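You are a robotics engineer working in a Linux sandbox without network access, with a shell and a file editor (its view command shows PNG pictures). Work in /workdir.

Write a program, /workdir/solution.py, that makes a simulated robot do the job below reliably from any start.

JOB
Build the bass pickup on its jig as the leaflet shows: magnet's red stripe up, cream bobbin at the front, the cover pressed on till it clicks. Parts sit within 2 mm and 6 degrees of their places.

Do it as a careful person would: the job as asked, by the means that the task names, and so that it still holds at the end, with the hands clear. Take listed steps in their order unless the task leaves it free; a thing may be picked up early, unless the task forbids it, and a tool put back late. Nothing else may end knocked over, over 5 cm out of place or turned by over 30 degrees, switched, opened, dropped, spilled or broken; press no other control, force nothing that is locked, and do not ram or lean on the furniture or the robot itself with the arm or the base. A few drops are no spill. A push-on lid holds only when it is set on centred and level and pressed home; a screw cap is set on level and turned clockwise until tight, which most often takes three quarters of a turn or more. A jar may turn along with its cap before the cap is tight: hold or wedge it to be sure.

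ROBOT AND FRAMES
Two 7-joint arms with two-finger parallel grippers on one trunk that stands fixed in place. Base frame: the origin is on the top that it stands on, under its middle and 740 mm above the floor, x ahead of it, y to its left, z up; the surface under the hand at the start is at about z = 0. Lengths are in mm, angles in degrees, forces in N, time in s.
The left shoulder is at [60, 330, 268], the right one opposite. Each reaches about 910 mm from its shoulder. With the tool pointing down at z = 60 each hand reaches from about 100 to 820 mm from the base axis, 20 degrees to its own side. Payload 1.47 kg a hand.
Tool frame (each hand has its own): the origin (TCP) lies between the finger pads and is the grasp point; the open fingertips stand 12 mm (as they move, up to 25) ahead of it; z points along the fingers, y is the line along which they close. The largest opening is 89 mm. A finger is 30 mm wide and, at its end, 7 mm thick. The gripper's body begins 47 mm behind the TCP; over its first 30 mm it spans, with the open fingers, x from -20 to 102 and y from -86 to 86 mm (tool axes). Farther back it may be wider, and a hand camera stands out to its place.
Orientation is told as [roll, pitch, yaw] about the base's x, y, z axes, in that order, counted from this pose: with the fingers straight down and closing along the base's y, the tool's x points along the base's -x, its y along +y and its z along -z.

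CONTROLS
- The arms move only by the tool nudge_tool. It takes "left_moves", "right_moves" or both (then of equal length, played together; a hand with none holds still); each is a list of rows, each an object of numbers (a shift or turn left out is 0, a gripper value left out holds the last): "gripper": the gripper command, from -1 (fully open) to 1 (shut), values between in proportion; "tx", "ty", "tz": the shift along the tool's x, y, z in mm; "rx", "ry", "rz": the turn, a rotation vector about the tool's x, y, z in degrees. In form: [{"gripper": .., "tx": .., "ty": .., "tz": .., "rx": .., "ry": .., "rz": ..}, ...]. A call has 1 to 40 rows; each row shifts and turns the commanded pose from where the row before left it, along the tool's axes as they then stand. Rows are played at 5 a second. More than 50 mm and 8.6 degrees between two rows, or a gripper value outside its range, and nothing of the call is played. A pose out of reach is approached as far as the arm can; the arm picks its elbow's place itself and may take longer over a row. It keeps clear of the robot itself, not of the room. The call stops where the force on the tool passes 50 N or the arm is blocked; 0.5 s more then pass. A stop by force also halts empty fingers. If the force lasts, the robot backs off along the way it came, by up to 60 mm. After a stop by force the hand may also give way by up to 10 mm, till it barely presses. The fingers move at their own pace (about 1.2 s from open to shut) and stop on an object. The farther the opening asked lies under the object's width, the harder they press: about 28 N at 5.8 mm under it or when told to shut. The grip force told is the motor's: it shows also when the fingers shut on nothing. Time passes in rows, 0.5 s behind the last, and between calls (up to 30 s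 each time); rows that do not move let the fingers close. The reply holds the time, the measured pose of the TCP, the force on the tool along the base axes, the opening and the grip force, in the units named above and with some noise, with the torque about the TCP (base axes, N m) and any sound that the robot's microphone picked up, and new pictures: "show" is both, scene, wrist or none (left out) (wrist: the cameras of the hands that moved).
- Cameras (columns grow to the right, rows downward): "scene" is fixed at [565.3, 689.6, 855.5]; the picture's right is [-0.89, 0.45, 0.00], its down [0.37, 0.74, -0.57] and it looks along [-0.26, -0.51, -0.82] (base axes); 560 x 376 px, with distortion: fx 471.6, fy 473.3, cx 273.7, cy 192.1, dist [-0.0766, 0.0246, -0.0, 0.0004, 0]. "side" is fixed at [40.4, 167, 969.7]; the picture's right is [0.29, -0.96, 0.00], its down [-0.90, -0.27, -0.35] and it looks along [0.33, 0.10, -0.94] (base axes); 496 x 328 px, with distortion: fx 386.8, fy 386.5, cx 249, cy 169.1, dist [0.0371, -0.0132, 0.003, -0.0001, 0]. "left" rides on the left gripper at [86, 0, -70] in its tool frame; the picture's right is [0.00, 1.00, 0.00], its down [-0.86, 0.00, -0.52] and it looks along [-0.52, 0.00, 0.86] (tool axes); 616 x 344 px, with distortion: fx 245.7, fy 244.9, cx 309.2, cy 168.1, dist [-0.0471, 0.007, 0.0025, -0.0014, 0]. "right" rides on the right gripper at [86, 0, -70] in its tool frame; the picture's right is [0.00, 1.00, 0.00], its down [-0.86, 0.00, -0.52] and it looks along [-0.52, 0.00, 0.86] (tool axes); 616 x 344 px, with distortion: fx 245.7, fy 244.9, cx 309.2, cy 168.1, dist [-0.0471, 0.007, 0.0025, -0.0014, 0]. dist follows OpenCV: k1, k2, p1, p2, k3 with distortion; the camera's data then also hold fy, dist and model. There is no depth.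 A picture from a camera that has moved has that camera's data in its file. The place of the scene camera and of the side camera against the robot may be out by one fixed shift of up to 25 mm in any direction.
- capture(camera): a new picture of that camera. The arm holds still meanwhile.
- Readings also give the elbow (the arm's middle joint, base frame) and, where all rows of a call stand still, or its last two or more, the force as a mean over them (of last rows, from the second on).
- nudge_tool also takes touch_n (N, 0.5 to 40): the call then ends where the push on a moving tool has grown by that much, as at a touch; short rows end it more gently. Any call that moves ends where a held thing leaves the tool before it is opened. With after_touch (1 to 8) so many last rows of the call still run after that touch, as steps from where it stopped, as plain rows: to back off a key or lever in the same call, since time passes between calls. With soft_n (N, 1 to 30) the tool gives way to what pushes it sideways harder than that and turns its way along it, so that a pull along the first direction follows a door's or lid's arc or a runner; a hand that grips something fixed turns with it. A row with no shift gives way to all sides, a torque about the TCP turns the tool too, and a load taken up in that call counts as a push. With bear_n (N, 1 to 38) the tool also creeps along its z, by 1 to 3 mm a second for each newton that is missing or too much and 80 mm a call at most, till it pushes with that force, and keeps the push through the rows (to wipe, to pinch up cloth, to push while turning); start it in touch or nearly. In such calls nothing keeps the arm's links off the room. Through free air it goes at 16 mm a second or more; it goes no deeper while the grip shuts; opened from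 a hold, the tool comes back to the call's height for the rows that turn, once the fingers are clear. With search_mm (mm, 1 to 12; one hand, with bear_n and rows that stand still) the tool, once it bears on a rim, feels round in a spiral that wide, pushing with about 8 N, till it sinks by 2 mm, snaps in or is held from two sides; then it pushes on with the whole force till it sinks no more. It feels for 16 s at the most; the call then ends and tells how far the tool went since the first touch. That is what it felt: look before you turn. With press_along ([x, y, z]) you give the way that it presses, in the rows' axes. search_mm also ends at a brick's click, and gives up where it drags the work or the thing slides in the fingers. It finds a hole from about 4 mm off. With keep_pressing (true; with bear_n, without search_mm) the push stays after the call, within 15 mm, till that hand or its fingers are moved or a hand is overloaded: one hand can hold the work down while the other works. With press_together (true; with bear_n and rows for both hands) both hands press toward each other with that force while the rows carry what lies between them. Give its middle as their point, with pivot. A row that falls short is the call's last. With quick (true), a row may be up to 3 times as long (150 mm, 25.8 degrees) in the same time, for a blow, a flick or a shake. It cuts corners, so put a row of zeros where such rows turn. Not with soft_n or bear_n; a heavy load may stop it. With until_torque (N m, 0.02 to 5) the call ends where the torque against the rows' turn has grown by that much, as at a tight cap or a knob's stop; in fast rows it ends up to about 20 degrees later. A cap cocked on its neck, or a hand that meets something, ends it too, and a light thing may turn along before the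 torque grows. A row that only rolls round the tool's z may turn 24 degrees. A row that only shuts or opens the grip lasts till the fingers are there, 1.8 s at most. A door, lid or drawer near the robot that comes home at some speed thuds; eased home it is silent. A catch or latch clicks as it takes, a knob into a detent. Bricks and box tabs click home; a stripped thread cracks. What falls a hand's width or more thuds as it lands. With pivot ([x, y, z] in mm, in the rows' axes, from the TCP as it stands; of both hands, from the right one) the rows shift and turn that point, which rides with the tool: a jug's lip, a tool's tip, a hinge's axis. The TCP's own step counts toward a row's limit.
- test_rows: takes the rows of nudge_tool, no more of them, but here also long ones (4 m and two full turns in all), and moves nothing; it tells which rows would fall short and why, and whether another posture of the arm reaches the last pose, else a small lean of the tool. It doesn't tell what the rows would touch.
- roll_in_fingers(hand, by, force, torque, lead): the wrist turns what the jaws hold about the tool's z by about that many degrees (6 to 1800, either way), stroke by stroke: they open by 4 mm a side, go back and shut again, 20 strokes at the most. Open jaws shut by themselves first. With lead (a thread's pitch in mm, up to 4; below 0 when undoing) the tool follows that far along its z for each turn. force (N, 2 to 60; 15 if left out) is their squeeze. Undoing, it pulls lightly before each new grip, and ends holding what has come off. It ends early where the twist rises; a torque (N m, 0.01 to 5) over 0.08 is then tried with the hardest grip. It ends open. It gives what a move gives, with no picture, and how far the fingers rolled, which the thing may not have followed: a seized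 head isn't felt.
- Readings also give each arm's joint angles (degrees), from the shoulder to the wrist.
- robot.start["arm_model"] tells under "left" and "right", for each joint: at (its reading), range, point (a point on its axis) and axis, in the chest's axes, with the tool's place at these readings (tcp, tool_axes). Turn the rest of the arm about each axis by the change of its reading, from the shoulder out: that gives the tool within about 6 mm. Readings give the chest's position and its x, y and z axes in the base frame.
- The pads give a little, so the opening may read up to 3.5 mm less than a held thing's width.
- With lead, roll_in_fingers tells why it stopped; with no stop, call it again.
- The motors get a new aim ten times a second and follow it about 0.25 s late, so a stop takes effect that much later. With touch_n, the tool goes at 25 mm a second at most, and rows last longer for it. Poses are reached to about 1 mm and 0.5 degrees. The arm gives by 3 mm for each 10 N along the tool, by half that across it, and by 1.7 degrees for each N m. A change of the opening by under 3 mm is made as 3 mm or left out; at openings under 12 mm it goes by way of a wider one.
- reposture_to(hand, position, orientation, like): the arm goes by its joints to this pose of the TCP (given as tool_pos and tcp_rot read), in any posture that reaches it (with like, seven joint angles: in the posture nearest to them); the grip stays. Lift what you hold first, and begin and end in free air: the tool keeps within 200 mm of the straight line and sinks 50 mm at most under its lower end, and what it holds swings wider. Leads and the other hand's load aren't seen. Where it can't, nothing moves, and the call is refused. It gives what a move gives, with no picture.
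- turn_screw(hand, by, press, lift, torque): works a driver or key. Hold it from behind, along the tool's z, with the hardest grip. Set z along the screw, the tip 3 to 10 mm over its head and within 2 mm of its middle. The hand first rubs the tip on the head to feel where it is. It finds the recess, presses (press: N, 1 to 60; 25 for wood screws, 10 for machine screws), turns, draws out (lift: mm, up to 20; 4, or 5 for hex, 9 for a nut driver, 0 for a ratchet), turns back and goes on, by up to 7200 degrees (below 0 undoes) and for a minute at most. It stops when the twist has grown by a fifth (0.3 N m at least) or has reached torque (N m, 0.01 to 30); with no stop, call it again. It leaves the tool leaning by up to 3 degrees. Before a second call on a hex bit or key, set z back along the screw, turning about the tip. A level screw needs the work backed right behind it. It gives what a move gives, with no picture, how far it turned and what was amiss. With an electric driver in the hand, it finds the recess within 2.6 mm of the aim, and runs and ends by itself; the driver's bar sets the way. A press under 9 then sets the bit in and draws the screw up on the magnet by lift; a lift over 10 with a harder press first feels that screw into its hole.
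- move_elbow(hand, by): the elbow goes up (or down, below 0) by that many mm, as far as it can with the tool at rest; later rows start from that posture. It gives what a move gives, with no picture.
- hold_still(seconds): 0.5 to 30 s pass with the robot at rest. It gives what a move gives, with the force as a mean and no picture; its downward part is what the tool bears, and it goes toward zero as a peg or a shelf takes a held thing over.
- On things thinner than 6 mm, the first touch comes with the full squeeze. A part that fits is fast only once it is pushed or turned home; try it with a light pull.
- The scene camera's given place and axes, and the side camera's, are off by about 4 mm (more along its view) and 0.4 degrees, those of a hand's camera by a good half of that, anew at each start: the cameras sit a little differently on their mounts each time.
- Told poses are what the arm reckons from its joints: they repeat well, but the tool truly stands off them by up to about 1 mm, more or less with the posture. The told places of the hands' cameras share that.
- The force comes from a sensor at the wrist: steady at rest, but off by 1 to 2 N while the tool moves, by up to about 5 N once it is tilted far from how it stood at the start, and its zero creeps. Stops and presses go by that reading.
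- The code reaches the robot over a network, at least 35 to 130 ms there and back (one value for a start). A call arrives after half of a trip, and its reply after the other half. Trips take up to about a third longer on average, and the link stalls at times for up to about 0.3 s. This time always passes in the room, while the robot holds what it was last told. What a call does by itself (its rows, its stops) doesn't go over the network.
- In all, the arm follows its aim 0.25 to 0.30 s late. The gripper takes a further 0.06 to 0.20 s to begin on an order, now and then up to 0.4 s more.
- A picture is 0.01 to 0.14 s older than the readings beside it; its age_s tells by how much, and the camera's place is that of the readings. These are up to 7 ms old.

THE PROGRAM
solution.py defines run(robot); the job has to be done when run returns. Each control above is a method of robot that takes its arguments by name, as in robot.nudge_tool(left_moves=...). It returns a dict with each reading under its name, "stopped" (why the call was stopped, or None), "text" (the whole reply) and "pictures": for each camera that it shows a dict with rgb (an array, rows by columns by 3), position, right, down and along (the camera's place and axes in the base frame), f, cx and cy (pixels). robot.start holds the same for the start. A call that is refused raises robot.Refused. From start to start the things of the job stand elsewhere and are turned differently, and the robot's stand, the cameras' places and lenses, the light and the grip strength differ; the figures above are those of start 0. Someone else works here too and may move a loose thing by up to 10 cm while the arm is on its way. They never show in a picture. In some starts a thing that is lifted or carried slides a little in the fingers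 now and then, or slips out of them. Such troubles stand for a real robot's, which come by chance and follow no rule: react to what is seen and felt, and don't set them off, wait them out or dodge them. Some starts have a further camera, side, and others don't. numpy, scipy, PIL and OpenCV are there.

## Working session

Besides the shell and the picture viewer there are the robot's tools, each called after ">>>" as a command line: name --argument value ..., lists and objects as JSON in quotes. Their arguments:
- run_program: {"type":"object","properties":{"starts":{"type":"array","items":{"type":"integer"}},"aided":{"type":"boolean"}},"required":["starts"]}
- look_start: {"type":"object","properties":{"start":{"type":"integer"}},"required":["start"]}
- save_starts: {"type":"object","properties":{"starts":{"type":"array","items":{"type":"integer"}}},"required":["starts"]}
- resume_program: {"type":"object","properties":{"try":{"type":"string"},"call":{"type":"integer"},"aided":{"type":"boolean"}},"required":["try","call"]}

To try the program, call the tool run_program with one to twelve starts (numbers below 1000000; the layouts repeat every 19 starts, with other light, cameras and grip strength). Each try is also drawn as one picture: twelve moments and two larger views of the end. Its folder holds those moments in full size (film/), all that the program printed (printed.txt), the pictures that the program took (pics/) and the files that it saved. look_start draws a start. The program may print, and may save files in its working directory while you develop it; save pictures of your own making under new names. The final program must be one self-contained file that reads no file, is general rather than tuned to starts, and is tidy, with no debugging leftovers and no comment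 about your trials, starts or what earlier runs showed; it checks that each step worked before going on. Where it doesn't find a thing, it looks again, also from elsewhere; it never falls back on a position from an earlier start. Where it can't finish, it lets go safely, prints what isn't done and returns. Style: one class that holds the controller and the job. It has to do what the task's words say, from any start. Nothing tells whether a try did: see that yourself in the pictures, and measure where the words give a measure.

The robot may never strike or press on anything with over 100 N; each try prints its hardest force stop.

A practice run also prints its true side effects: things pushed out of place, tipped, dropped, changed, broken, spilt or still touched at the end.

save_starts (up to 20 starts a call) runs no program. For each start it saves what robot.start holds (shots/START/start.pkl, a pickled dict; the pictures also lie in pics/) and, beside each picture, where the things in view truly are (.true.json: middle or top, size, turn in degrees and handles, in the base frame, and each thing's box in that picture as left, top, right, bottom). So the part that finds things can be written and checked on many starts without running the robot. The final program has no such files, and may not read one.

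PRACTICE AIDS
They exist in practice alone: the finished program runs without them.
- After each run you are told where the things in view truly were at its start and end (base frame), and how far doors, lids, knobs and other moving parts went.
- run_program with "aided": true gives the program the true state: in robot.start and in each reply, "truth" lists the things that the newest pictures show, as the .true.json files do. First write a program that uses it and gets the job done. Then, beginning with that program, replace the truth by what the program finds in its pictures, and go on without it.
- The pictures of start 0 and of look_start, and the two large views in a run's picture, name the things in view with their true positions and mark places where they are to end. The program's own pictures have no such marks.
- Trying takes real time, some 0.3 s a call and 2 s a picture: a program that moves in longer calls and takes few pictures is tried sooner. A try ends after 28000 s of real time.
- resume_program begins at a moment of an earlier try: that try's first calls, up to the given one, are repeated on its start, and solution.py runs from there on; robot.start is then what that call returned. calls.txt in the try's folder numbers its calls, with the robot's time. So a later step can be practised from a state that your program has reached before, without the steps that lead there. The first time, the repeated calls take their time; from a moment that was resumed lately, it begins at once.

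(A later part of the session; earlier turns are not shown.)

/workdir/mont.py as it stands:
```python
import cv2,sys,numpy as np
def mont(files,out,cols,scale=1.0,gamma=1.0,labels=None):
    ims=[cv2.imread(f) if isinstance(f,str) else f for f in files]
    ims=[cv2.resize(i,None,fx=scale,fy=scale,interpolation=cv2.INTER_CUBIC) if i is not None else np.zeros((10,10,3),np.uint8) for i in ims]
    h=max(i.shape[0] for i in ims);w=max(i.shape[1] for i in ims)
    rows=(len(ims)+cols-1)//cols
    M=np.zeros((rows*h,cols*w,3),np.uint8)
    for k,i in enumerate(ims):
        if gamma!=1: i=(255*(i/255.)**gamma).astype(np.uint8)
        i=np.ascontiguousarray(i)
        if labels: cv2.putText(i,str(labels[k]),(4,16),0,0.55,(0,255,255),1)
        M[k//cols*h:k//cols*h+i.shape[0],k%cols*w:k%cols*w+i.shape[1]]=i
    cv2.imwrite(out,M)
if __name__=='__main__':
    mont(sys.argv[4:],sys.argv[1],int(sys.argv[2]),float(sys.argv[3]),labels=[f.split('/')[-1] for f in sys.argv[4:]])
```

View /workdir/view/a.png

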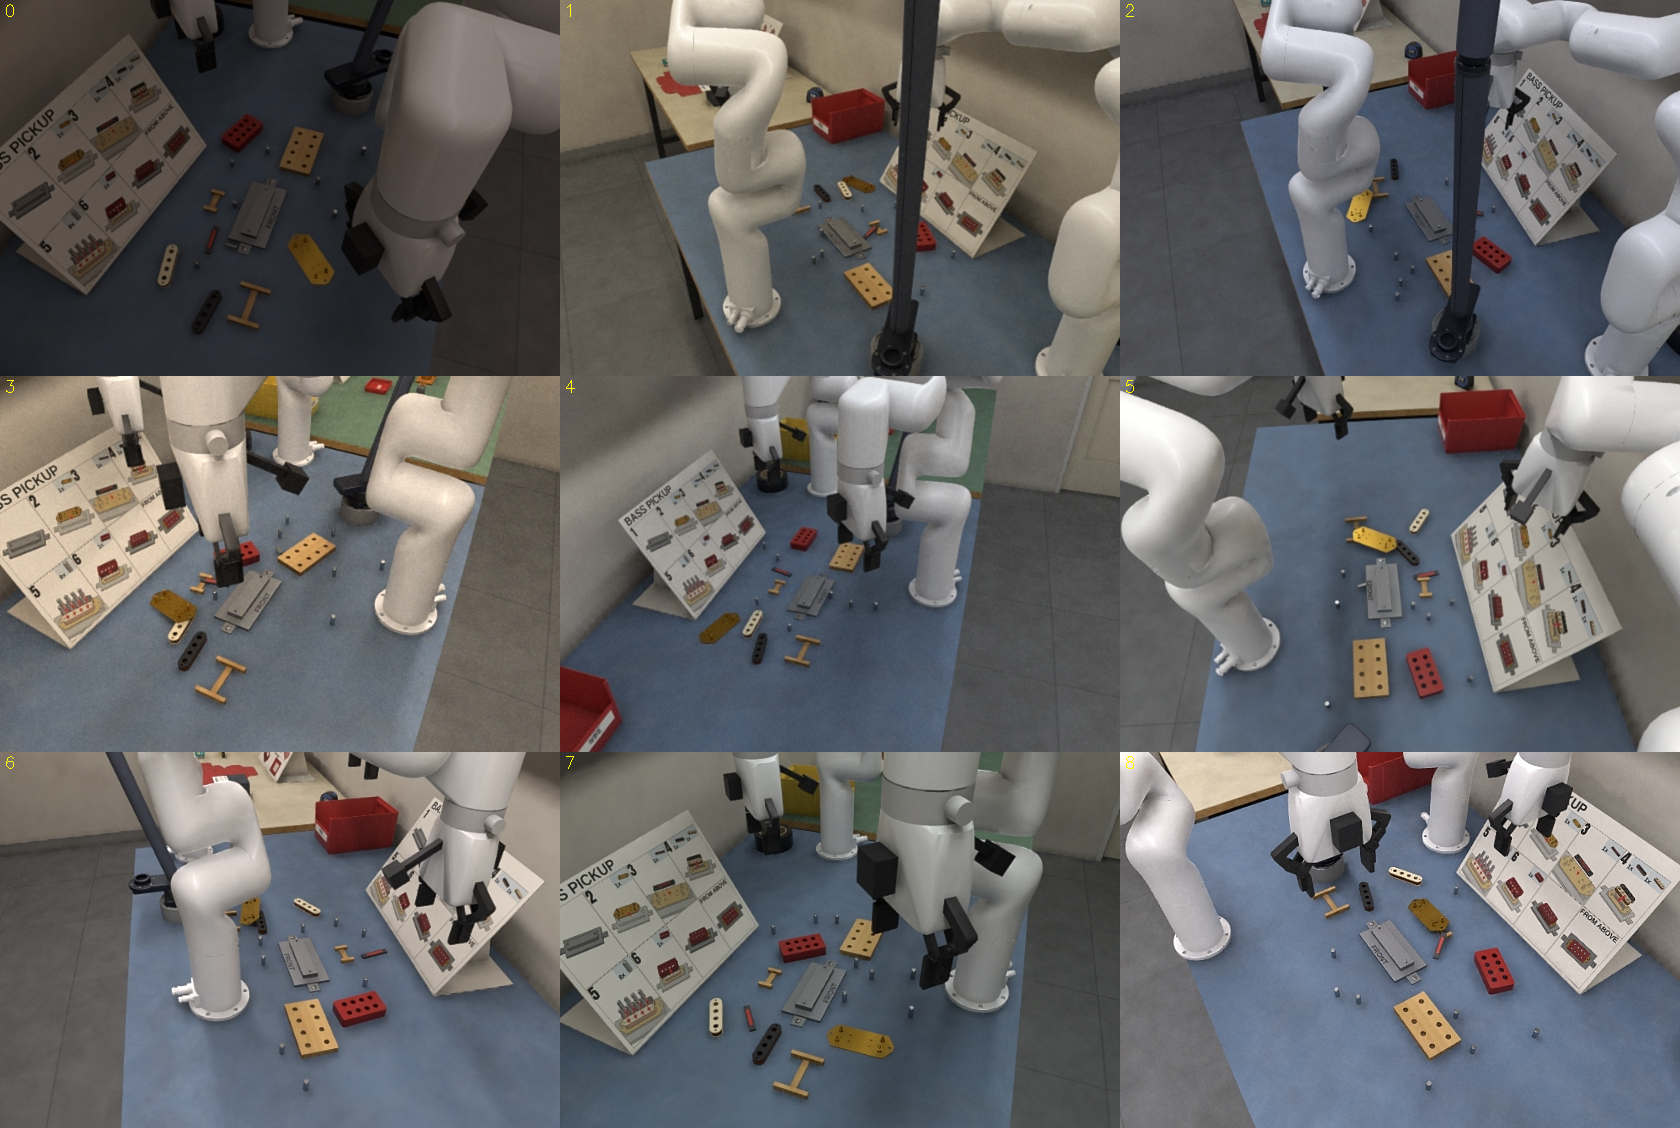

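View /workdir/view/b.png

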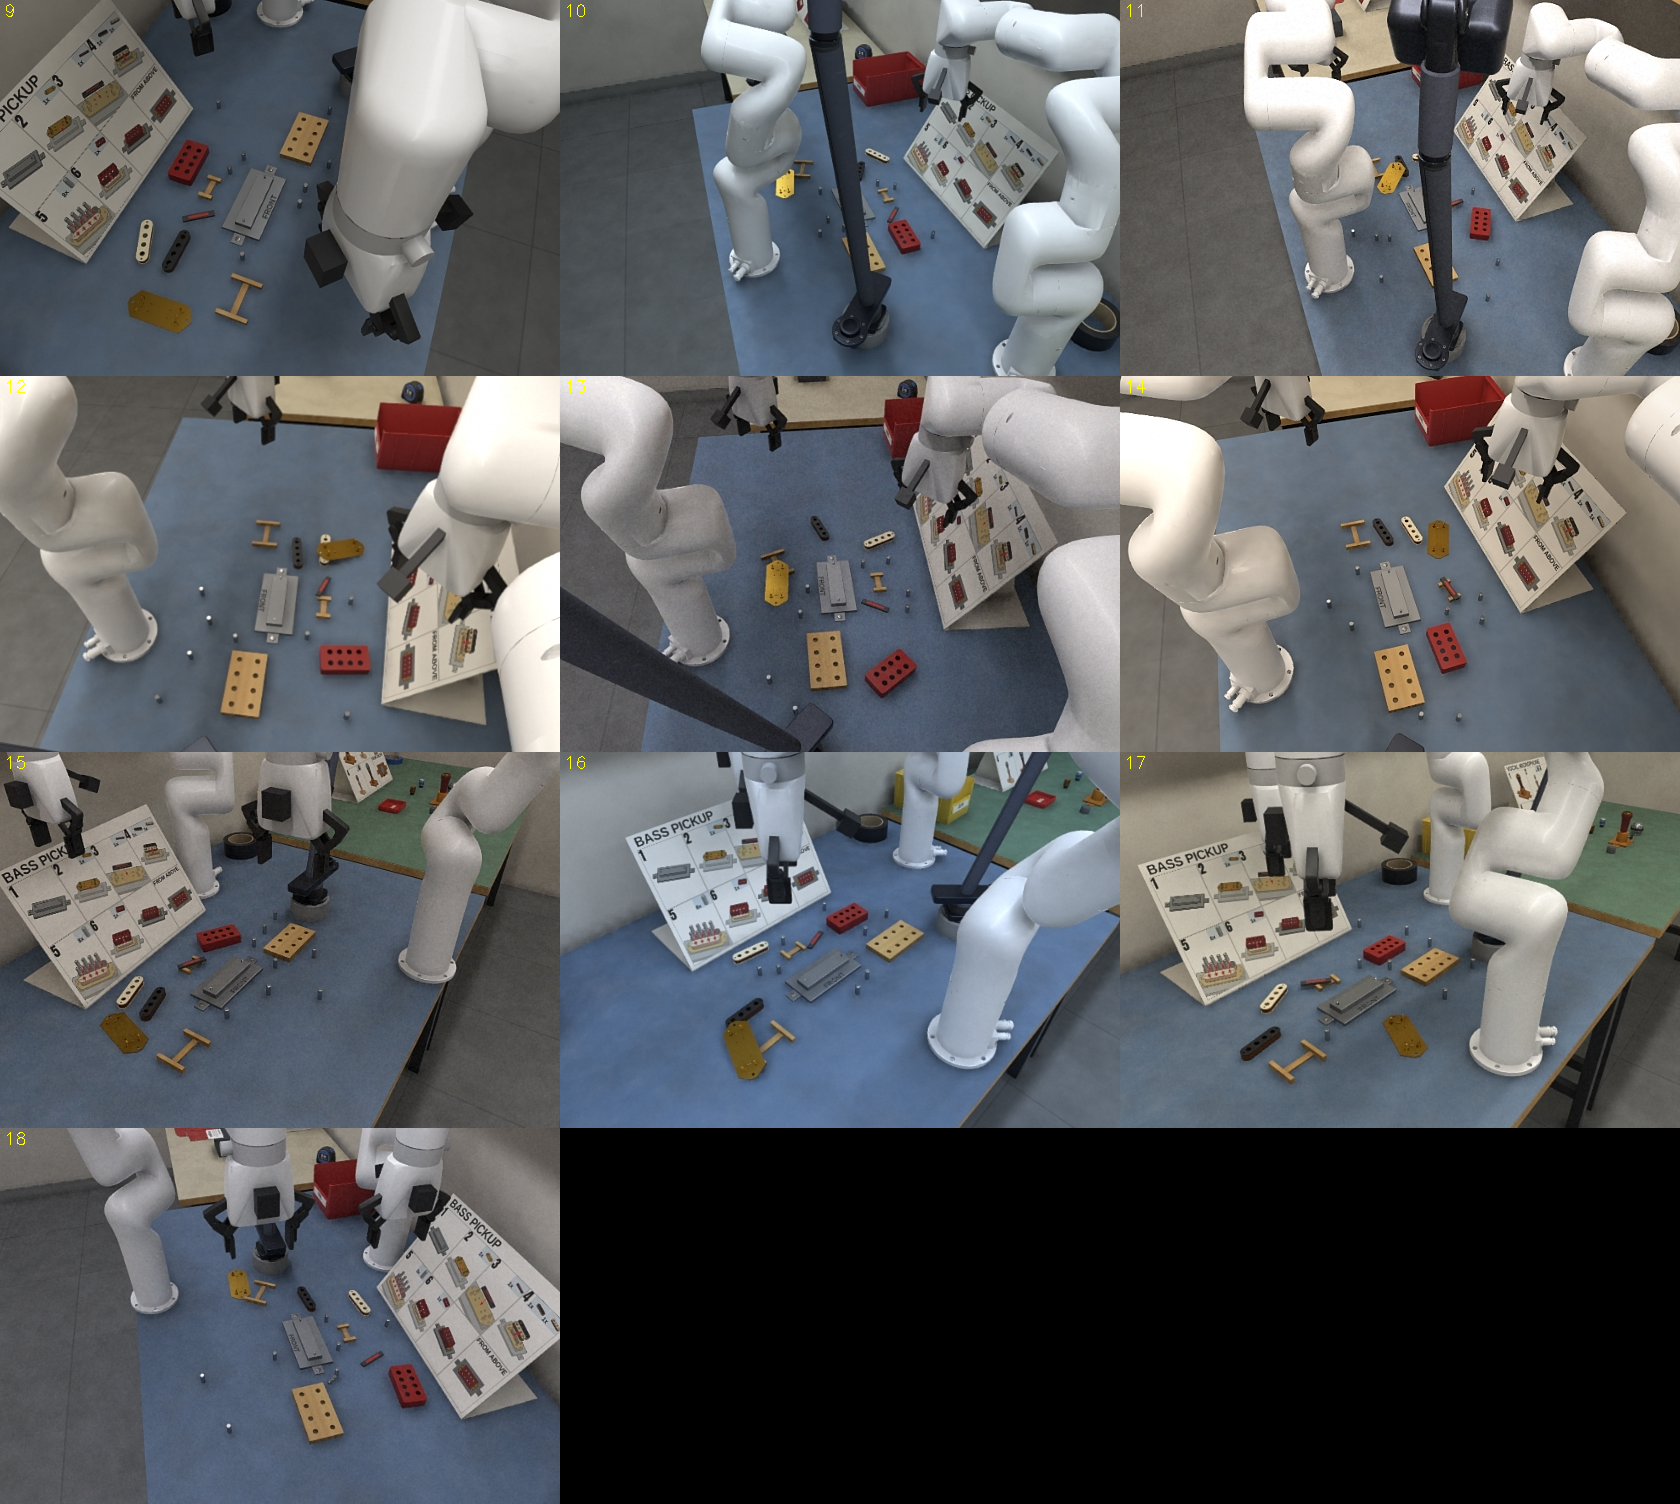

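```bash
cd /workdir; cat > lib0.py <<'E'
import numpy as np, cv2, pickle, time
from scipy.spatial.transform import Rotation as Rot
R0=np.diag([-1.,1,-1])
def rpy(r,p,y): return Rot.from_euler('xyz',[r,p,y],degrees=True).as_matrix()@R0
class B:
    def __init__(s,robot):
        s.r=robot; s.last=robot.start; s.n=0; s.log=[]
    def pose(s,h):
        return np.array(s.last[h+'_tool_pos'],float), rpy(*s.last[h+'_tcp_rot'])
    def rows(s,p0,Ra,p1,Rb,step=45,turn=8,g=None):
        rv=Rot.from_matrix(Ra.T@Rb).as_rotvec()
        n=int(max(1,np.ceil(np.linalg.norm(p1-p0)/step),np.ceil(np.degrees(np.linalg.norm(rv))/turn)))
        out=[];R=Ra
        for i in range(n):
            t=R.T@((p1-p0)/n); w=np.degrees(rv/n)
            d=dict(tx=t[0],ty=t[1],tz=t[2],rx=w[0],ry=w[1],rz=w[2])
            d={k:float(v) for k,v in d.items()}
            if g is not None: d['gripper']=g
            out.append(d); R=R@Rot.from_rotvec(rv/n).as_matrix()
        return out
    def go(s,h,p,R=None,step=45,g=None,**k):
        p0,Ra=s.pose(h); p=np.array(p,float)
        if R is None: R=Ra
        rows=s.rows(p0,Ra,p,R,step=step,g=g)
        for i in range(0,len(rows),40):
            s.last=s.r.nudge_tool(**{h+'_moves':rows[i:i+40]},**k)
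        p1,R1=s.pose(h)
        print('go',h,np.round(p,1),'err',np.round(p1-p,2),np.round(np.degrees(Rot.from_matrix(R1@R.T).as_rotvec()),2),'F',s.last[h+'_ft_force'],'op',s.last[h+'_opening'],s.last['stopped'],'t',s.last['clock'])
        return s.last
    def cap(s,h,name=None):
        r=s.r.capture(camera=h)
        p=r['pictures'][h]
        s.log.append((name,p,{k:v for k,v in r.items() if k!='pictures'}))
        return p
    def cam_pose(s,target,dist,yaw,down_angle):
        # camera looks at target; down_angle from vertical
        R=rpy(0,-(down_angle-31.3),yaw)
        along=R@np.array([-0.519,0,0.855])
        c=np.array(target)-dist*along
        return c-R@np.array([86,0,-70.]),R
    def save(s):
        pickle.dump(s.log,open('log.pkl','wb'))
E
cat lib0.py > solution.py; cat >> solution.py <<'E'
def run(robot):
    b=B(robot)
    b.go('right',[350,-250,360])
    r=robot.capture(camera='left'); print(r['text']); print(r.keys())
    c=np.array([608,16,133.]); ex=np.array([-0.829,-0.559,0]); up=np.array([0.559*.588,-0.829*.588,.809])
    for u,v in [(0,0),(-140,60),(-50,60),(50,60),(140,60),(140,-70),(0,-70),(-140,-70)]:
        p,R=b.cam_pose(c+u*ex+v*up,260 if (u,v)==(0,0) else 170,-56,54)
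        b.go('left',p,R,g=-1); b.cap('left')
    b.go('left',[400,250,200],rpy(0,0,-45))
    for tgt in [(340,212,10),(306,337,5),(465,210,3),(564,228,10),(291,-16,15)]:
        for ang in (10,40):
            p,R=b.cam_pose(tgt,150,-45,ang)
            b.go('left',p,R); b.cap('left')
    b.save()
E
```

```text
(no output)
```

>>> run_program --starts '[0]'

```text
start 0: the program ran to its end; ended at 41 s after 39 calls; force stops 0; side effects: none; picture: runs/002_start0/film.png
truly, at the start (base frame, mm): brass baseplate middle [306.0, 337.0, 9.0], turned 92.0 degrees; bar magnet middle [465.0, 210.0, 3.0], turned 51.0 degrees; cream bobbin middle [564.0, 228.0, 7.0], turned -124.0 degrees; black bobbin middle [532.0, 348.0, 7.0], turned -142.0 degrees; pole piece middle [263.0, 59.0, 13.0], turned 118.0 degrees; pole piece middle [203.0, 186.0, 13.0], turned 112.0 degrees; pole piece middle [68.0, 160.0, 13.0], turned 114.0 degrees; pole piece middle [350.0, 56.0, 13.0], turned -12.0 degrees; pole piece middle [514.0, 253.0, 13.0], turned 174.0 degrees; pole piece middle [435.0, 242.0, 5.0], turned 45.0 degrees; pole piece middle [214.0, 276.0, 13.0], turned -15.0 degrees; pole piece middle [390.0, 159.0, 13.0], turned 141.0 degrees; pickup cover middle [291.0, -16.0, 11.0], turned -154.0 degrees; leaflet middle [608.0, 16.0, 133.0], turned -146.0 degrees; magnet rest middle [424.0, 127.0, 5.0], turned -135.0 degrees; pole rack middle [191.0, 92.0, 7.0], turned -135.0 degrees
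truly, at the end (base frame, mm): brass baseplate middle [306.0, 337.0, 9.0], turned 92.0 degrees; bar magnet middle [465.0, 210.0, 3.0], turned 51.0 degrees; cream bobbin middle [564.0, 228.0, 7.0], turned -124.0 degrees; black bobbin middle [532.0, 348.0, 7.0], turned -142.0 degrees; pole piece middle [263.0, 59.0, 13.0], turned 118.0 degrees; pole piece middle [203.0, 186.0, 13.0], turned 112.0 degrees; pole piece middle [68.0, 160.0, 13.0], turned 114.0 degrees; pole piece middle [350.0, 56.0, 13.0], turned -12.0 degrees; pole piece middle [514.0, 253.0, 13.0], turned 174.0 degrees; pole piece middle [435.0, 242.0, 5.0], turned 45.0 degrees; pole piece middle [214.0, 276.0, 13.0], turned -15.0 degrees; pole piece middle [390.0, 159.0, 13.0], turned 141.0 degrees; pickup cover middle [291.0, -16.0, 11.0], turned -154.0 degrees; pole rack middle [191.0, 92.0, 7.0], turned -135.0 degrees; magnet rest middle [424.0, 127.0, 5.0], turned -135.0 degrees; leaflet middle [608.0, 16.0, 133.0], turned -146.0 degrees
go right [ 350. -250.  360.] err [0.5 1.1 0. ] [0. 0. 0.] F [-0.1, 0.3, 0.1] op 88.8 None t 2.9
taken
dict_keys(['stopped', 'text', 'taken', 'pictures'])
go left [549.9 102.2 254.6] err [-0.39  1.14 -0.22] [ 0.1  -0.15  0.28] F [0.1, 0.2, -0.1] op 88.8 None t 6.7
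go left [726.4  90.8 250.2] err [ 0.33 -1.13 -0.29] [ 0.  -0.  -0.3] F [0.2, -0.1, -0.1] op 88.8 None t 9.1
go left [651.8  40.5 250.2] err [-0.16  0.28  0.91] [-0.  -0.  -0.1] F [0.3, -0.3, 0.2] op 88.8 None t 10.4
go left [568.9 -15.4 250.2] err [ 1.04 -1.02 -0.99] [ 0.03  0.13 -0.14] F [0.3, 0.4, -0.1] op 88.8 None t 12.6
go left [494.3 -65.7 250.2] err [-0.65  0.29  0.31] [-0.05  0.08  0.06] F [0.2, 0.1, -0.2] op 88.8 None t 14.0
go left [451.5  -2.3 145. ] err [-0.32 -1.37 -0.32] [-0.05  0.08  0.06] F [0.2, 0.0, 0.1] op 88.8 None t 16.3
go left [567.6  75.9 145. ] err [1.12 0.77 0.48] [-0.02  0.21  0.02] F [0.1, 0.1, -0.2] op 88.8 None t 18.0
go left [683.6 154.2 145. ] err [-0.74  0.11  1.48] [-0.15 -0.32  0.08] F [0.1, 0.3, -0.2] op 88.8 None t 19.6
go left [400. 250. 200.] err [-0.3 -0.5 -0.3] [ 0.28 -0.42  0.2 ] F [-0.1, 0.0, 0.0] op 88.8 None t 21.8
go left [360.3 191.7  61.3] err [-0.83  1.13  0.59] [-0.05  0.48 -0.35] F [-0.3, 0.0, -0.2] op 88.8 None t 24.1
go left [339.5 212.5  68.8] err [-0.37  0.07  0.39] [-0.   -0.28  0.33] F [0.0, 0.0, -0.2] op 88.8 None t 25.7
go left [326.3 316.7  56.3] err [-0.03  0.03 -0.21] [0.14 0.14 0.1 ] F [-0.2, -0.2, -0.4] op 88.8 None t 27.5
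go left [305.5 337.5  63.8] err [-0.07 -0.53 -0.01] [-0.14 -0.14 -0.2 ] F [0.2, 0.1, -0.1] op 88.8 None t 29.9
go left [485.3 189.7  54.3] err [ 0.57 -0.07 -1.11] [0.09 0.48 0.11] F [-0.7, -0.2, -0.4] op 88.8 None t 32.0
go left [464.5 210.5  61.8] err [-0.07 -0.43  0.29] [-0.07 -0.21 -0.18] F [-0.1, 0.1, -0.1] op 88.8 None t 33.6
go left [584.3 207.7  61.3] err [-0.03  0.03 -0.21] [-0.01 -0.27 -0.07] F [-0.3, 0.0, -0.6] op 88.8 None t 35.3
go left [563.5 228.5  68.8] err [-0.07  0.27  0.19] [0.14 0.28 0.29] F [-0.2, 0.4, -0.2] op 88.8 None t 37.1
go left [311.3 -36.3  66.3] err [-0.73  0.43  1.29] [-0.28 -0.28 -0.4 ] F [-0.7, 0.1, -0.6] op 88.8 None t 39.7
go left [290.5 -15.5  73.8] err [-0.17  0.87 -0.51] [0.07 0.21 0.09] F [0.1, 0.2, -0.4] op 88.8 None t 41.3
```

```bash
cd /workdir; ls runs/002_start0 runs/002_start0/pics; head -20 runs/002_start0/calls.txt; python3 -c "
from mont import *
import glob
f=sorted(glob.glob('runs/002_start0/pics/*left.png'))
print(f)
mont(f[-18:-10],'view/a.png',2,1.5,0.7)
mont(f[-10:],'view/b.png',2,1.4,0.7)
"
```

```text
runs/002_start0:
calls.txt
film
film.png
log.pkl
pics
printed.txt
solution.py

runs/002_start0/pics:
000_left.json
000_left.png
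000_right.json
000_right.png
000_scene.json
000_scene.png
000_side.json
000_side.png
002_left.json
002_left.png
005_left.json
005_left.png
007_left.json
007_left.png
009_left.json
009_left.png
012_left.json
012_left.png
014_left.json
014_left.png
016_left.json
016_left.png
019_left.json
019_left.png
021_left.json
021_left.png
025_left.json
025_left.png
027_left.json
027_left.png
029_left.json
029_left.png
032_left.json
032_left.png
034_left.json
034_left.png
036_left.json
036_left.png
039_left.json
039_left.png
041_left.json
041_left.png
043_left.json
043_left.png
046_left.json
046_left.png
1 2.9 s nudge_tool
2 3.0 s capture
3 6.7 s nudge_tool
4 6.8 s capture
5 9.1 s nudge_tool
6 9.2 s capture
7 10.4 s nudge_tool
8 10.6 s capture
9 12.6 s nudge_tool
10 12.8 s capture
11 14.0 s nudge_tool
12 14.2 s capture
13 16.3 s nudge_tool
14 16.4 s capture
15 18.0 s nudge_tool
16 18.1 s capture
17 19.6 s nudge_tool
18 19.7 s capture
19 21.8 s nudge_tool
20 24.1 s nudge_tool
['runs/002_start0/pics/000_left.png', 'runs/002_start0/pics/002_left.png', 'runs/002_start0/pics/005_left.png', 'runs/002_start0/pics/007_left.png', 'runs/002_start0/pics/009_left.png', 'runs/002_start0/pics/012_left.png', 'runs/002_start0/pics/014_left.png', 'runs/002_start0/pics/016_left.png', 'runs/002_start0/pics/019_left.png', 'runs/002_start0/pics/021_left.png', 'runs/002_start0/pics/025_left.png', 'runs/002_start0/pics/027_left.png', 'runs/002_start0/pics/029_left.png', 'runs/002_start0/pics/032_left.png', 'runs/002_start0/pics/034_left.png', 'runs/002_start0/pics/036_left.png', 'runs/002_start0/pics/039_left.png', 'runs/002_start0/pics/041_left.png', 'runs/002_start0/pics/043_left.png', 'runs/002_start0/pics/046_left.png']
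```

View /workdir/view/a.png

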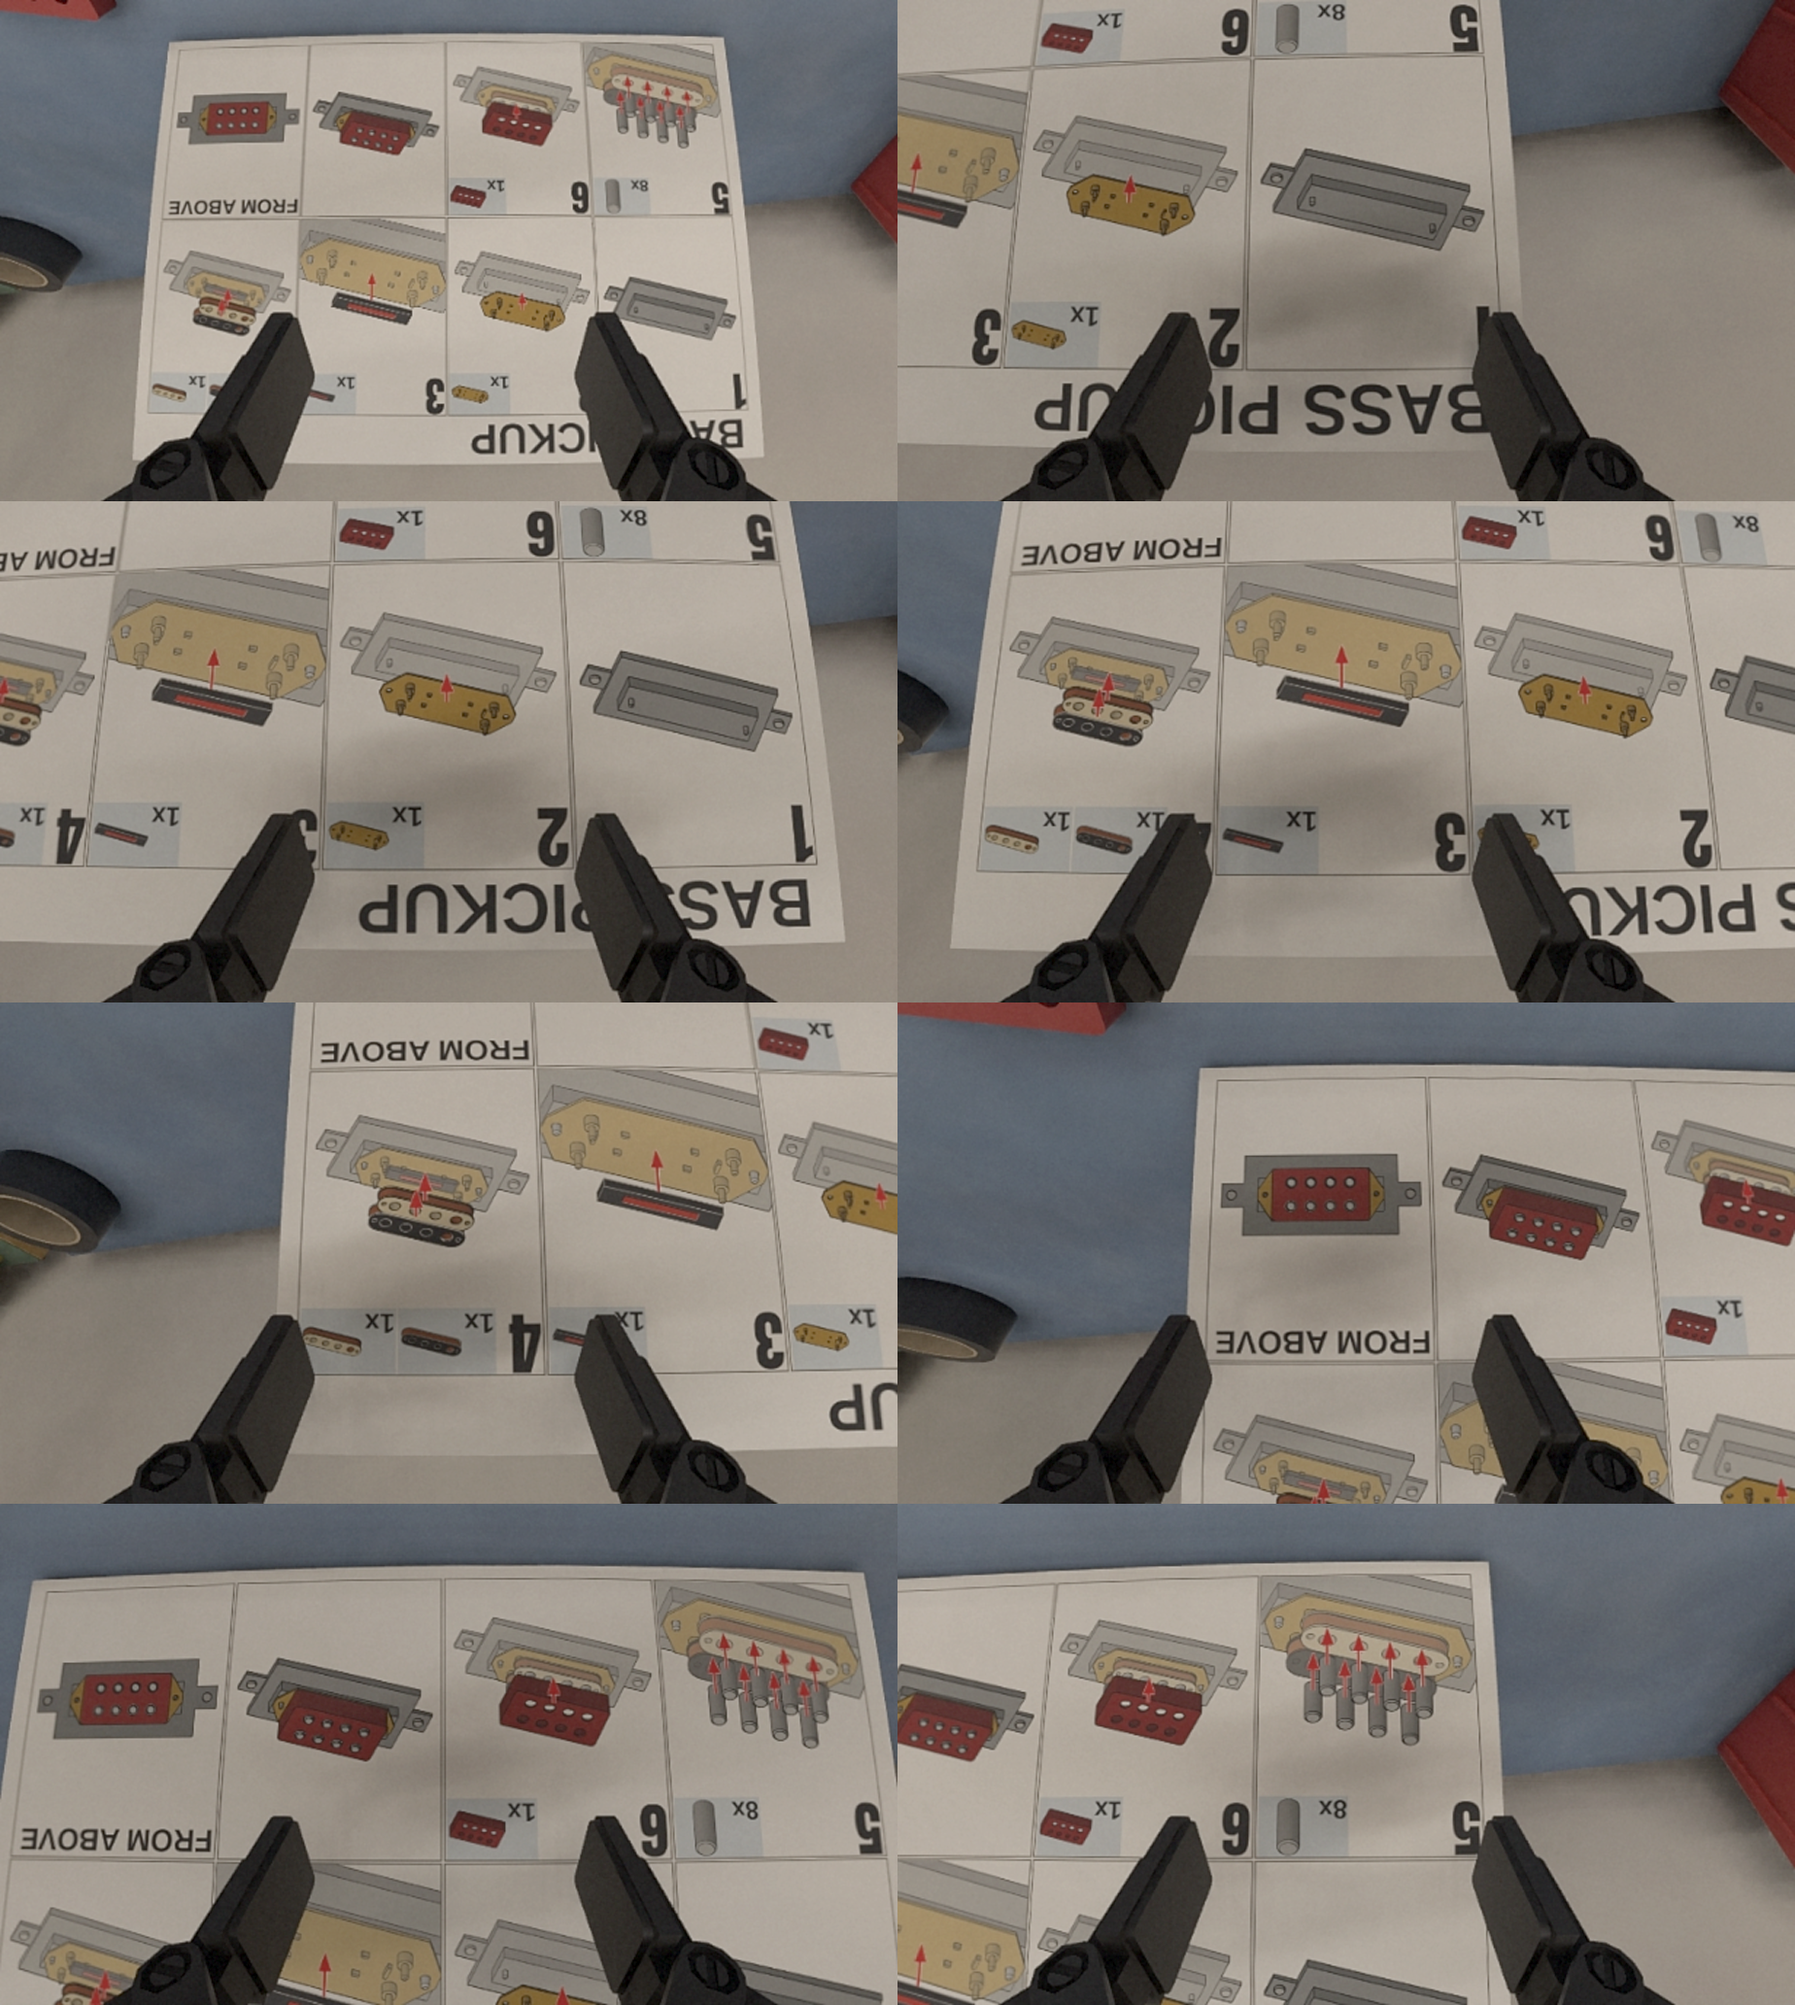

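View /workdir/view/b.png

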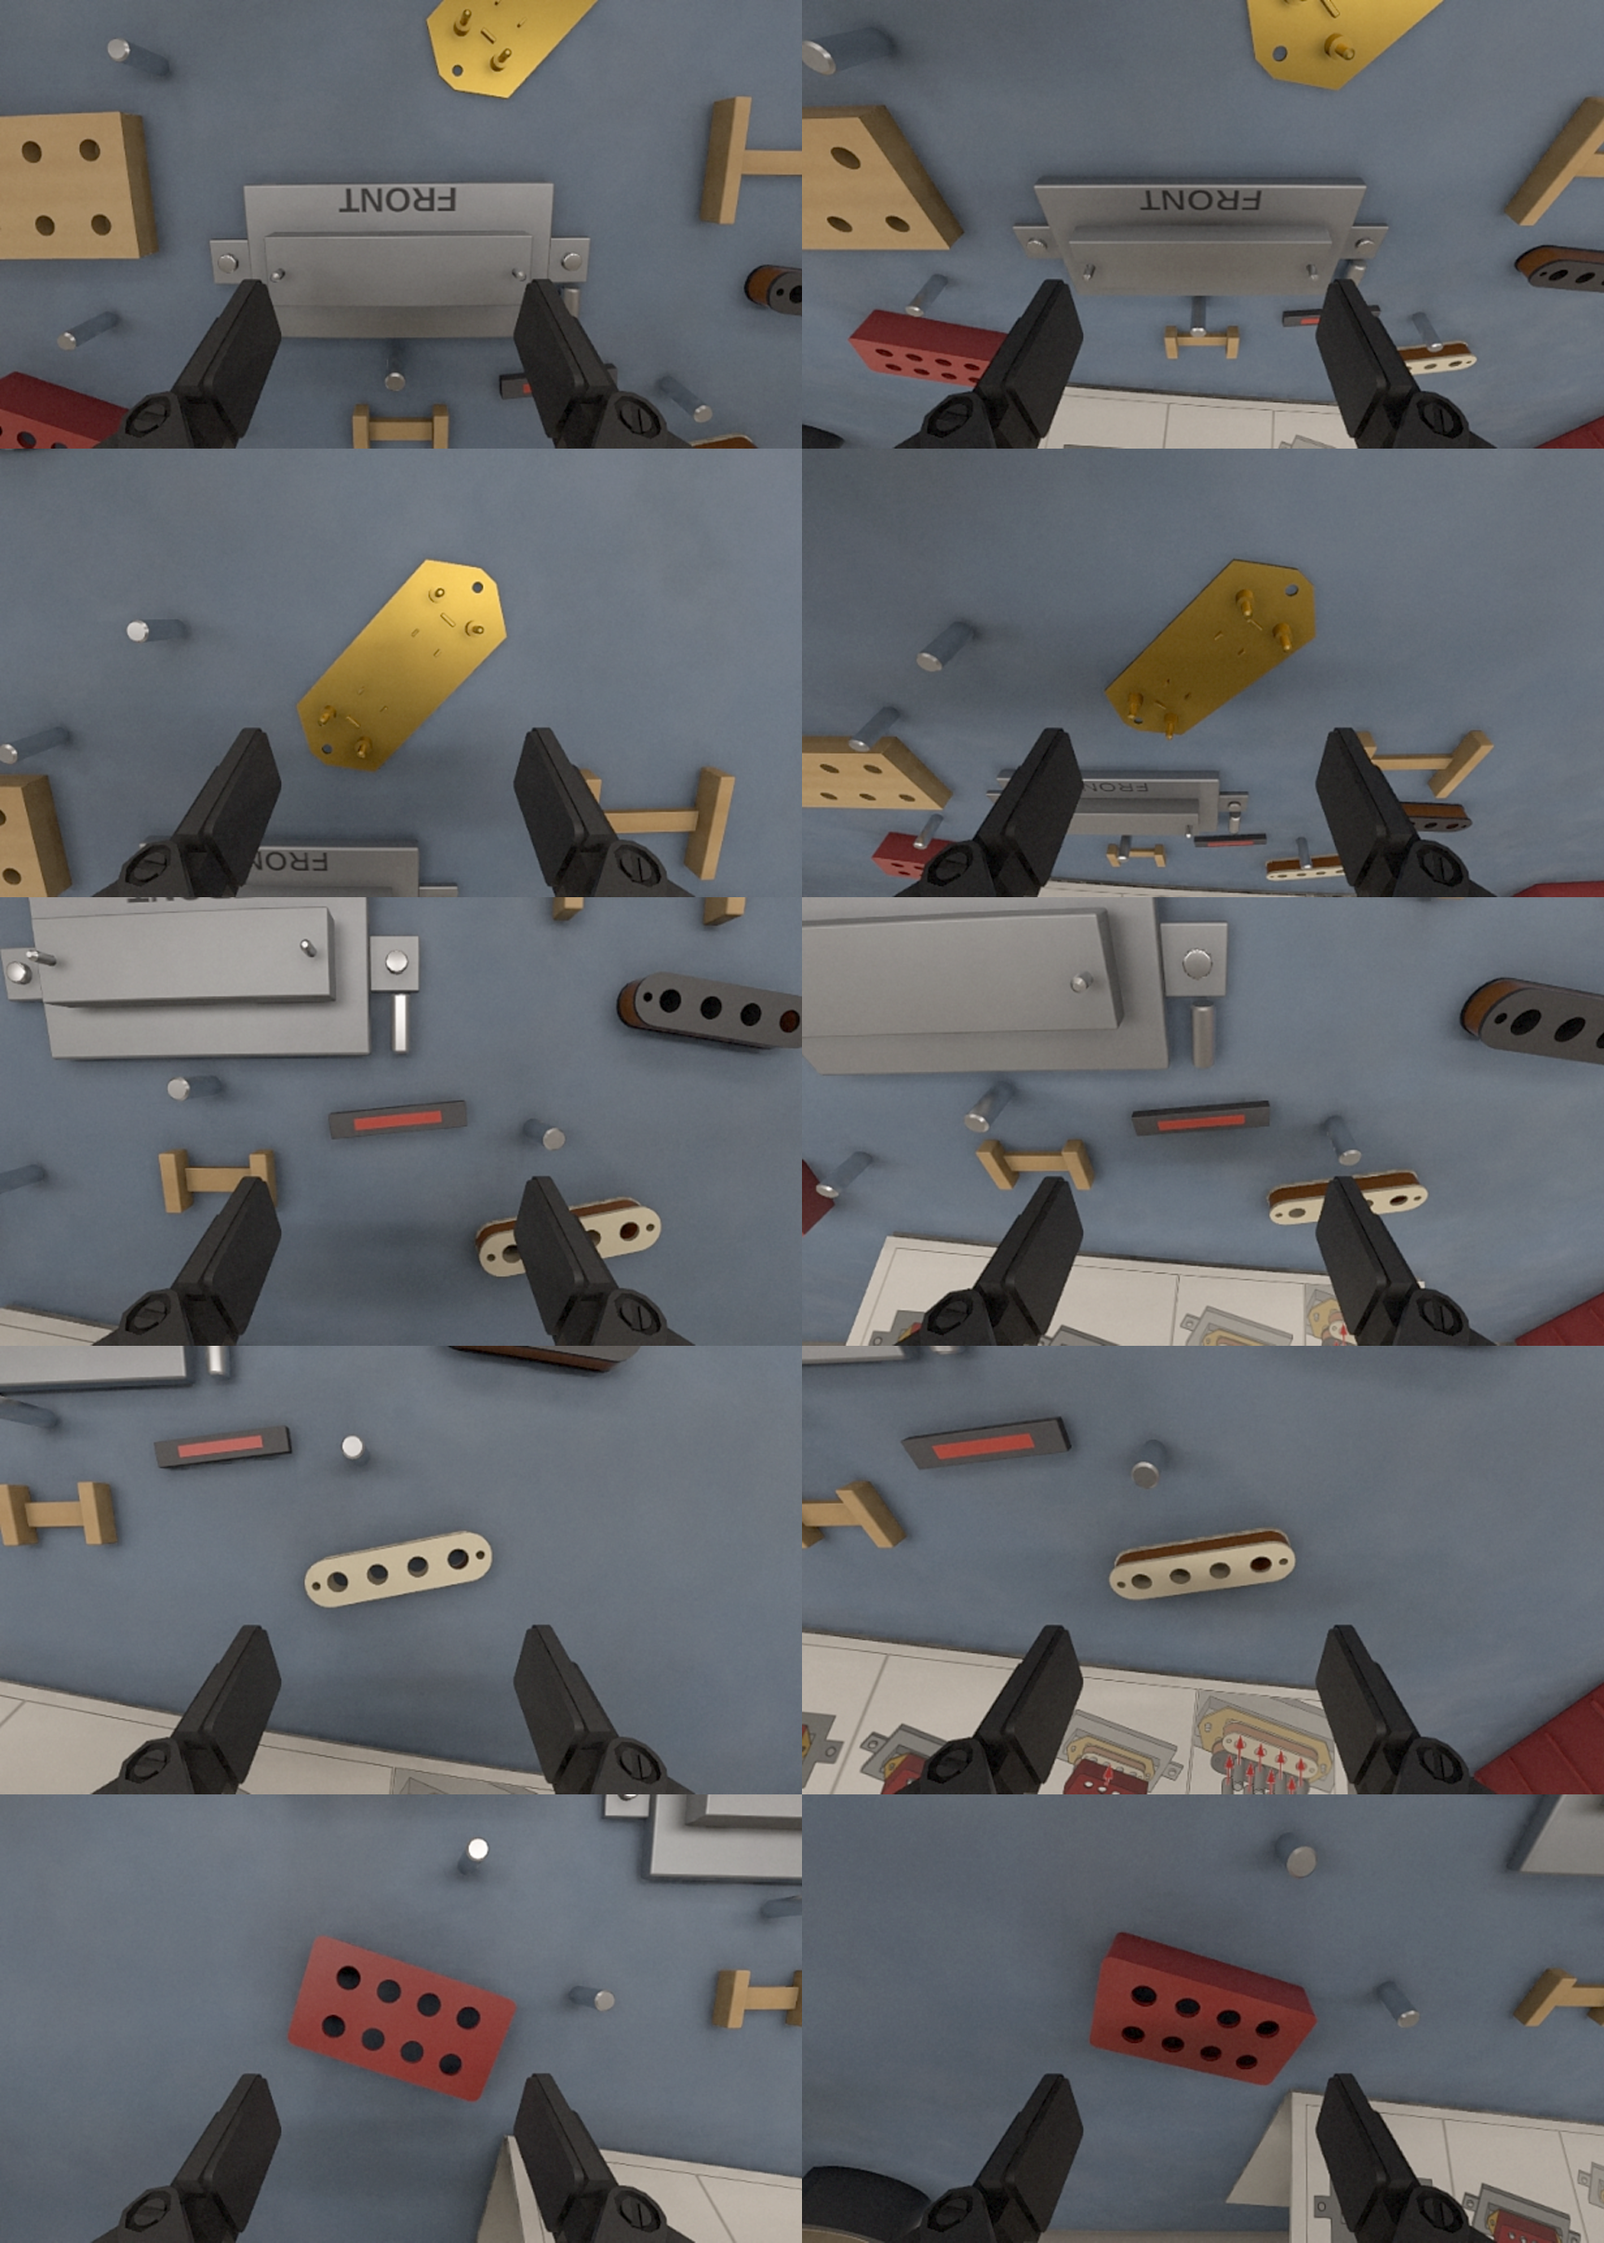

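```bash
cd /workdir; cat lib0.py > solution.py; cat >> solution.py <<'E'
def run(robot):
    b=B(robot)
    def pr(tag): 
        L=b.last; print(tag,L['clock'],L['left_tool_pos'],L['left_tcp_rot'],L['left_ft_force'],L['left_opening'],L['left_grip_force'],L['stopped'])
    b.go('left',[340,200,100],rpy(0,0,0)); print(b.last['text'])
    for i in range(3):
        b.last=robot.hold_still(seconds=0.5); pr('hold')
    for i in range(3):
        b.last=robot.nudge_tool(left_moves=[{}]); pr('zero')
    for i in range(6):
        b.last=robot.nudge_tool(left_moves=[{'ty':0.3}]); pr('ty.3')
    for i in range(6):
        b.last=robot.nudge_tool(left_moves=[{'ty':-0.3}]); pr('ty-.3')
    for i in range(4):
        b.go('left',[340,200,100],rpy(0,0,0))
    for d in (10,-10,10,-10):
        b.last=robot.nudge_tool(left_moves=[{'tz':d/4}]*4); pr('tz%d'%d)
    print(robot.test_rows(left_moves=[{'tx':-600.}])['text'])
    r=robot.test_rows(left_moves=[{'rz':170.},{'rz':100.}]); print(r)
    # look at the left hand with the right camera
    b.go('left',[340,130,130],rpy(0,0,0))
    p,R=b.cam_pose([320,130,190],300,90,75); b.go('right',[330,-150,340]); b.go('right',p,R); b.cap('right')
    b.go('left',[340,130,130],rpy(0,0,0),g=1);b.last=robot.hold_still(seconds=1.5); b.cap('right'); b.cap('left')
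    p,R=b.cam_pose([340,130,120],190,90,85); b.go('right',p,R); b.cap('right')
    b.go('left',[340,130,130],rpy(0,0,90)); b.cap('right')
    for g in (0.75,0.5,0,-0.5,-1):
        b.last=robot.nudge_tool(left_moves=[{'gripper':g}]); pr('g%.2f'%g); b.cap('right'); b.cap('left')
    p,R=b.cam_pose([320,130,190],330,90,80); b.go('right',p,R); b.cap('right')
    b.save()
E
```

```text
(no output)
```

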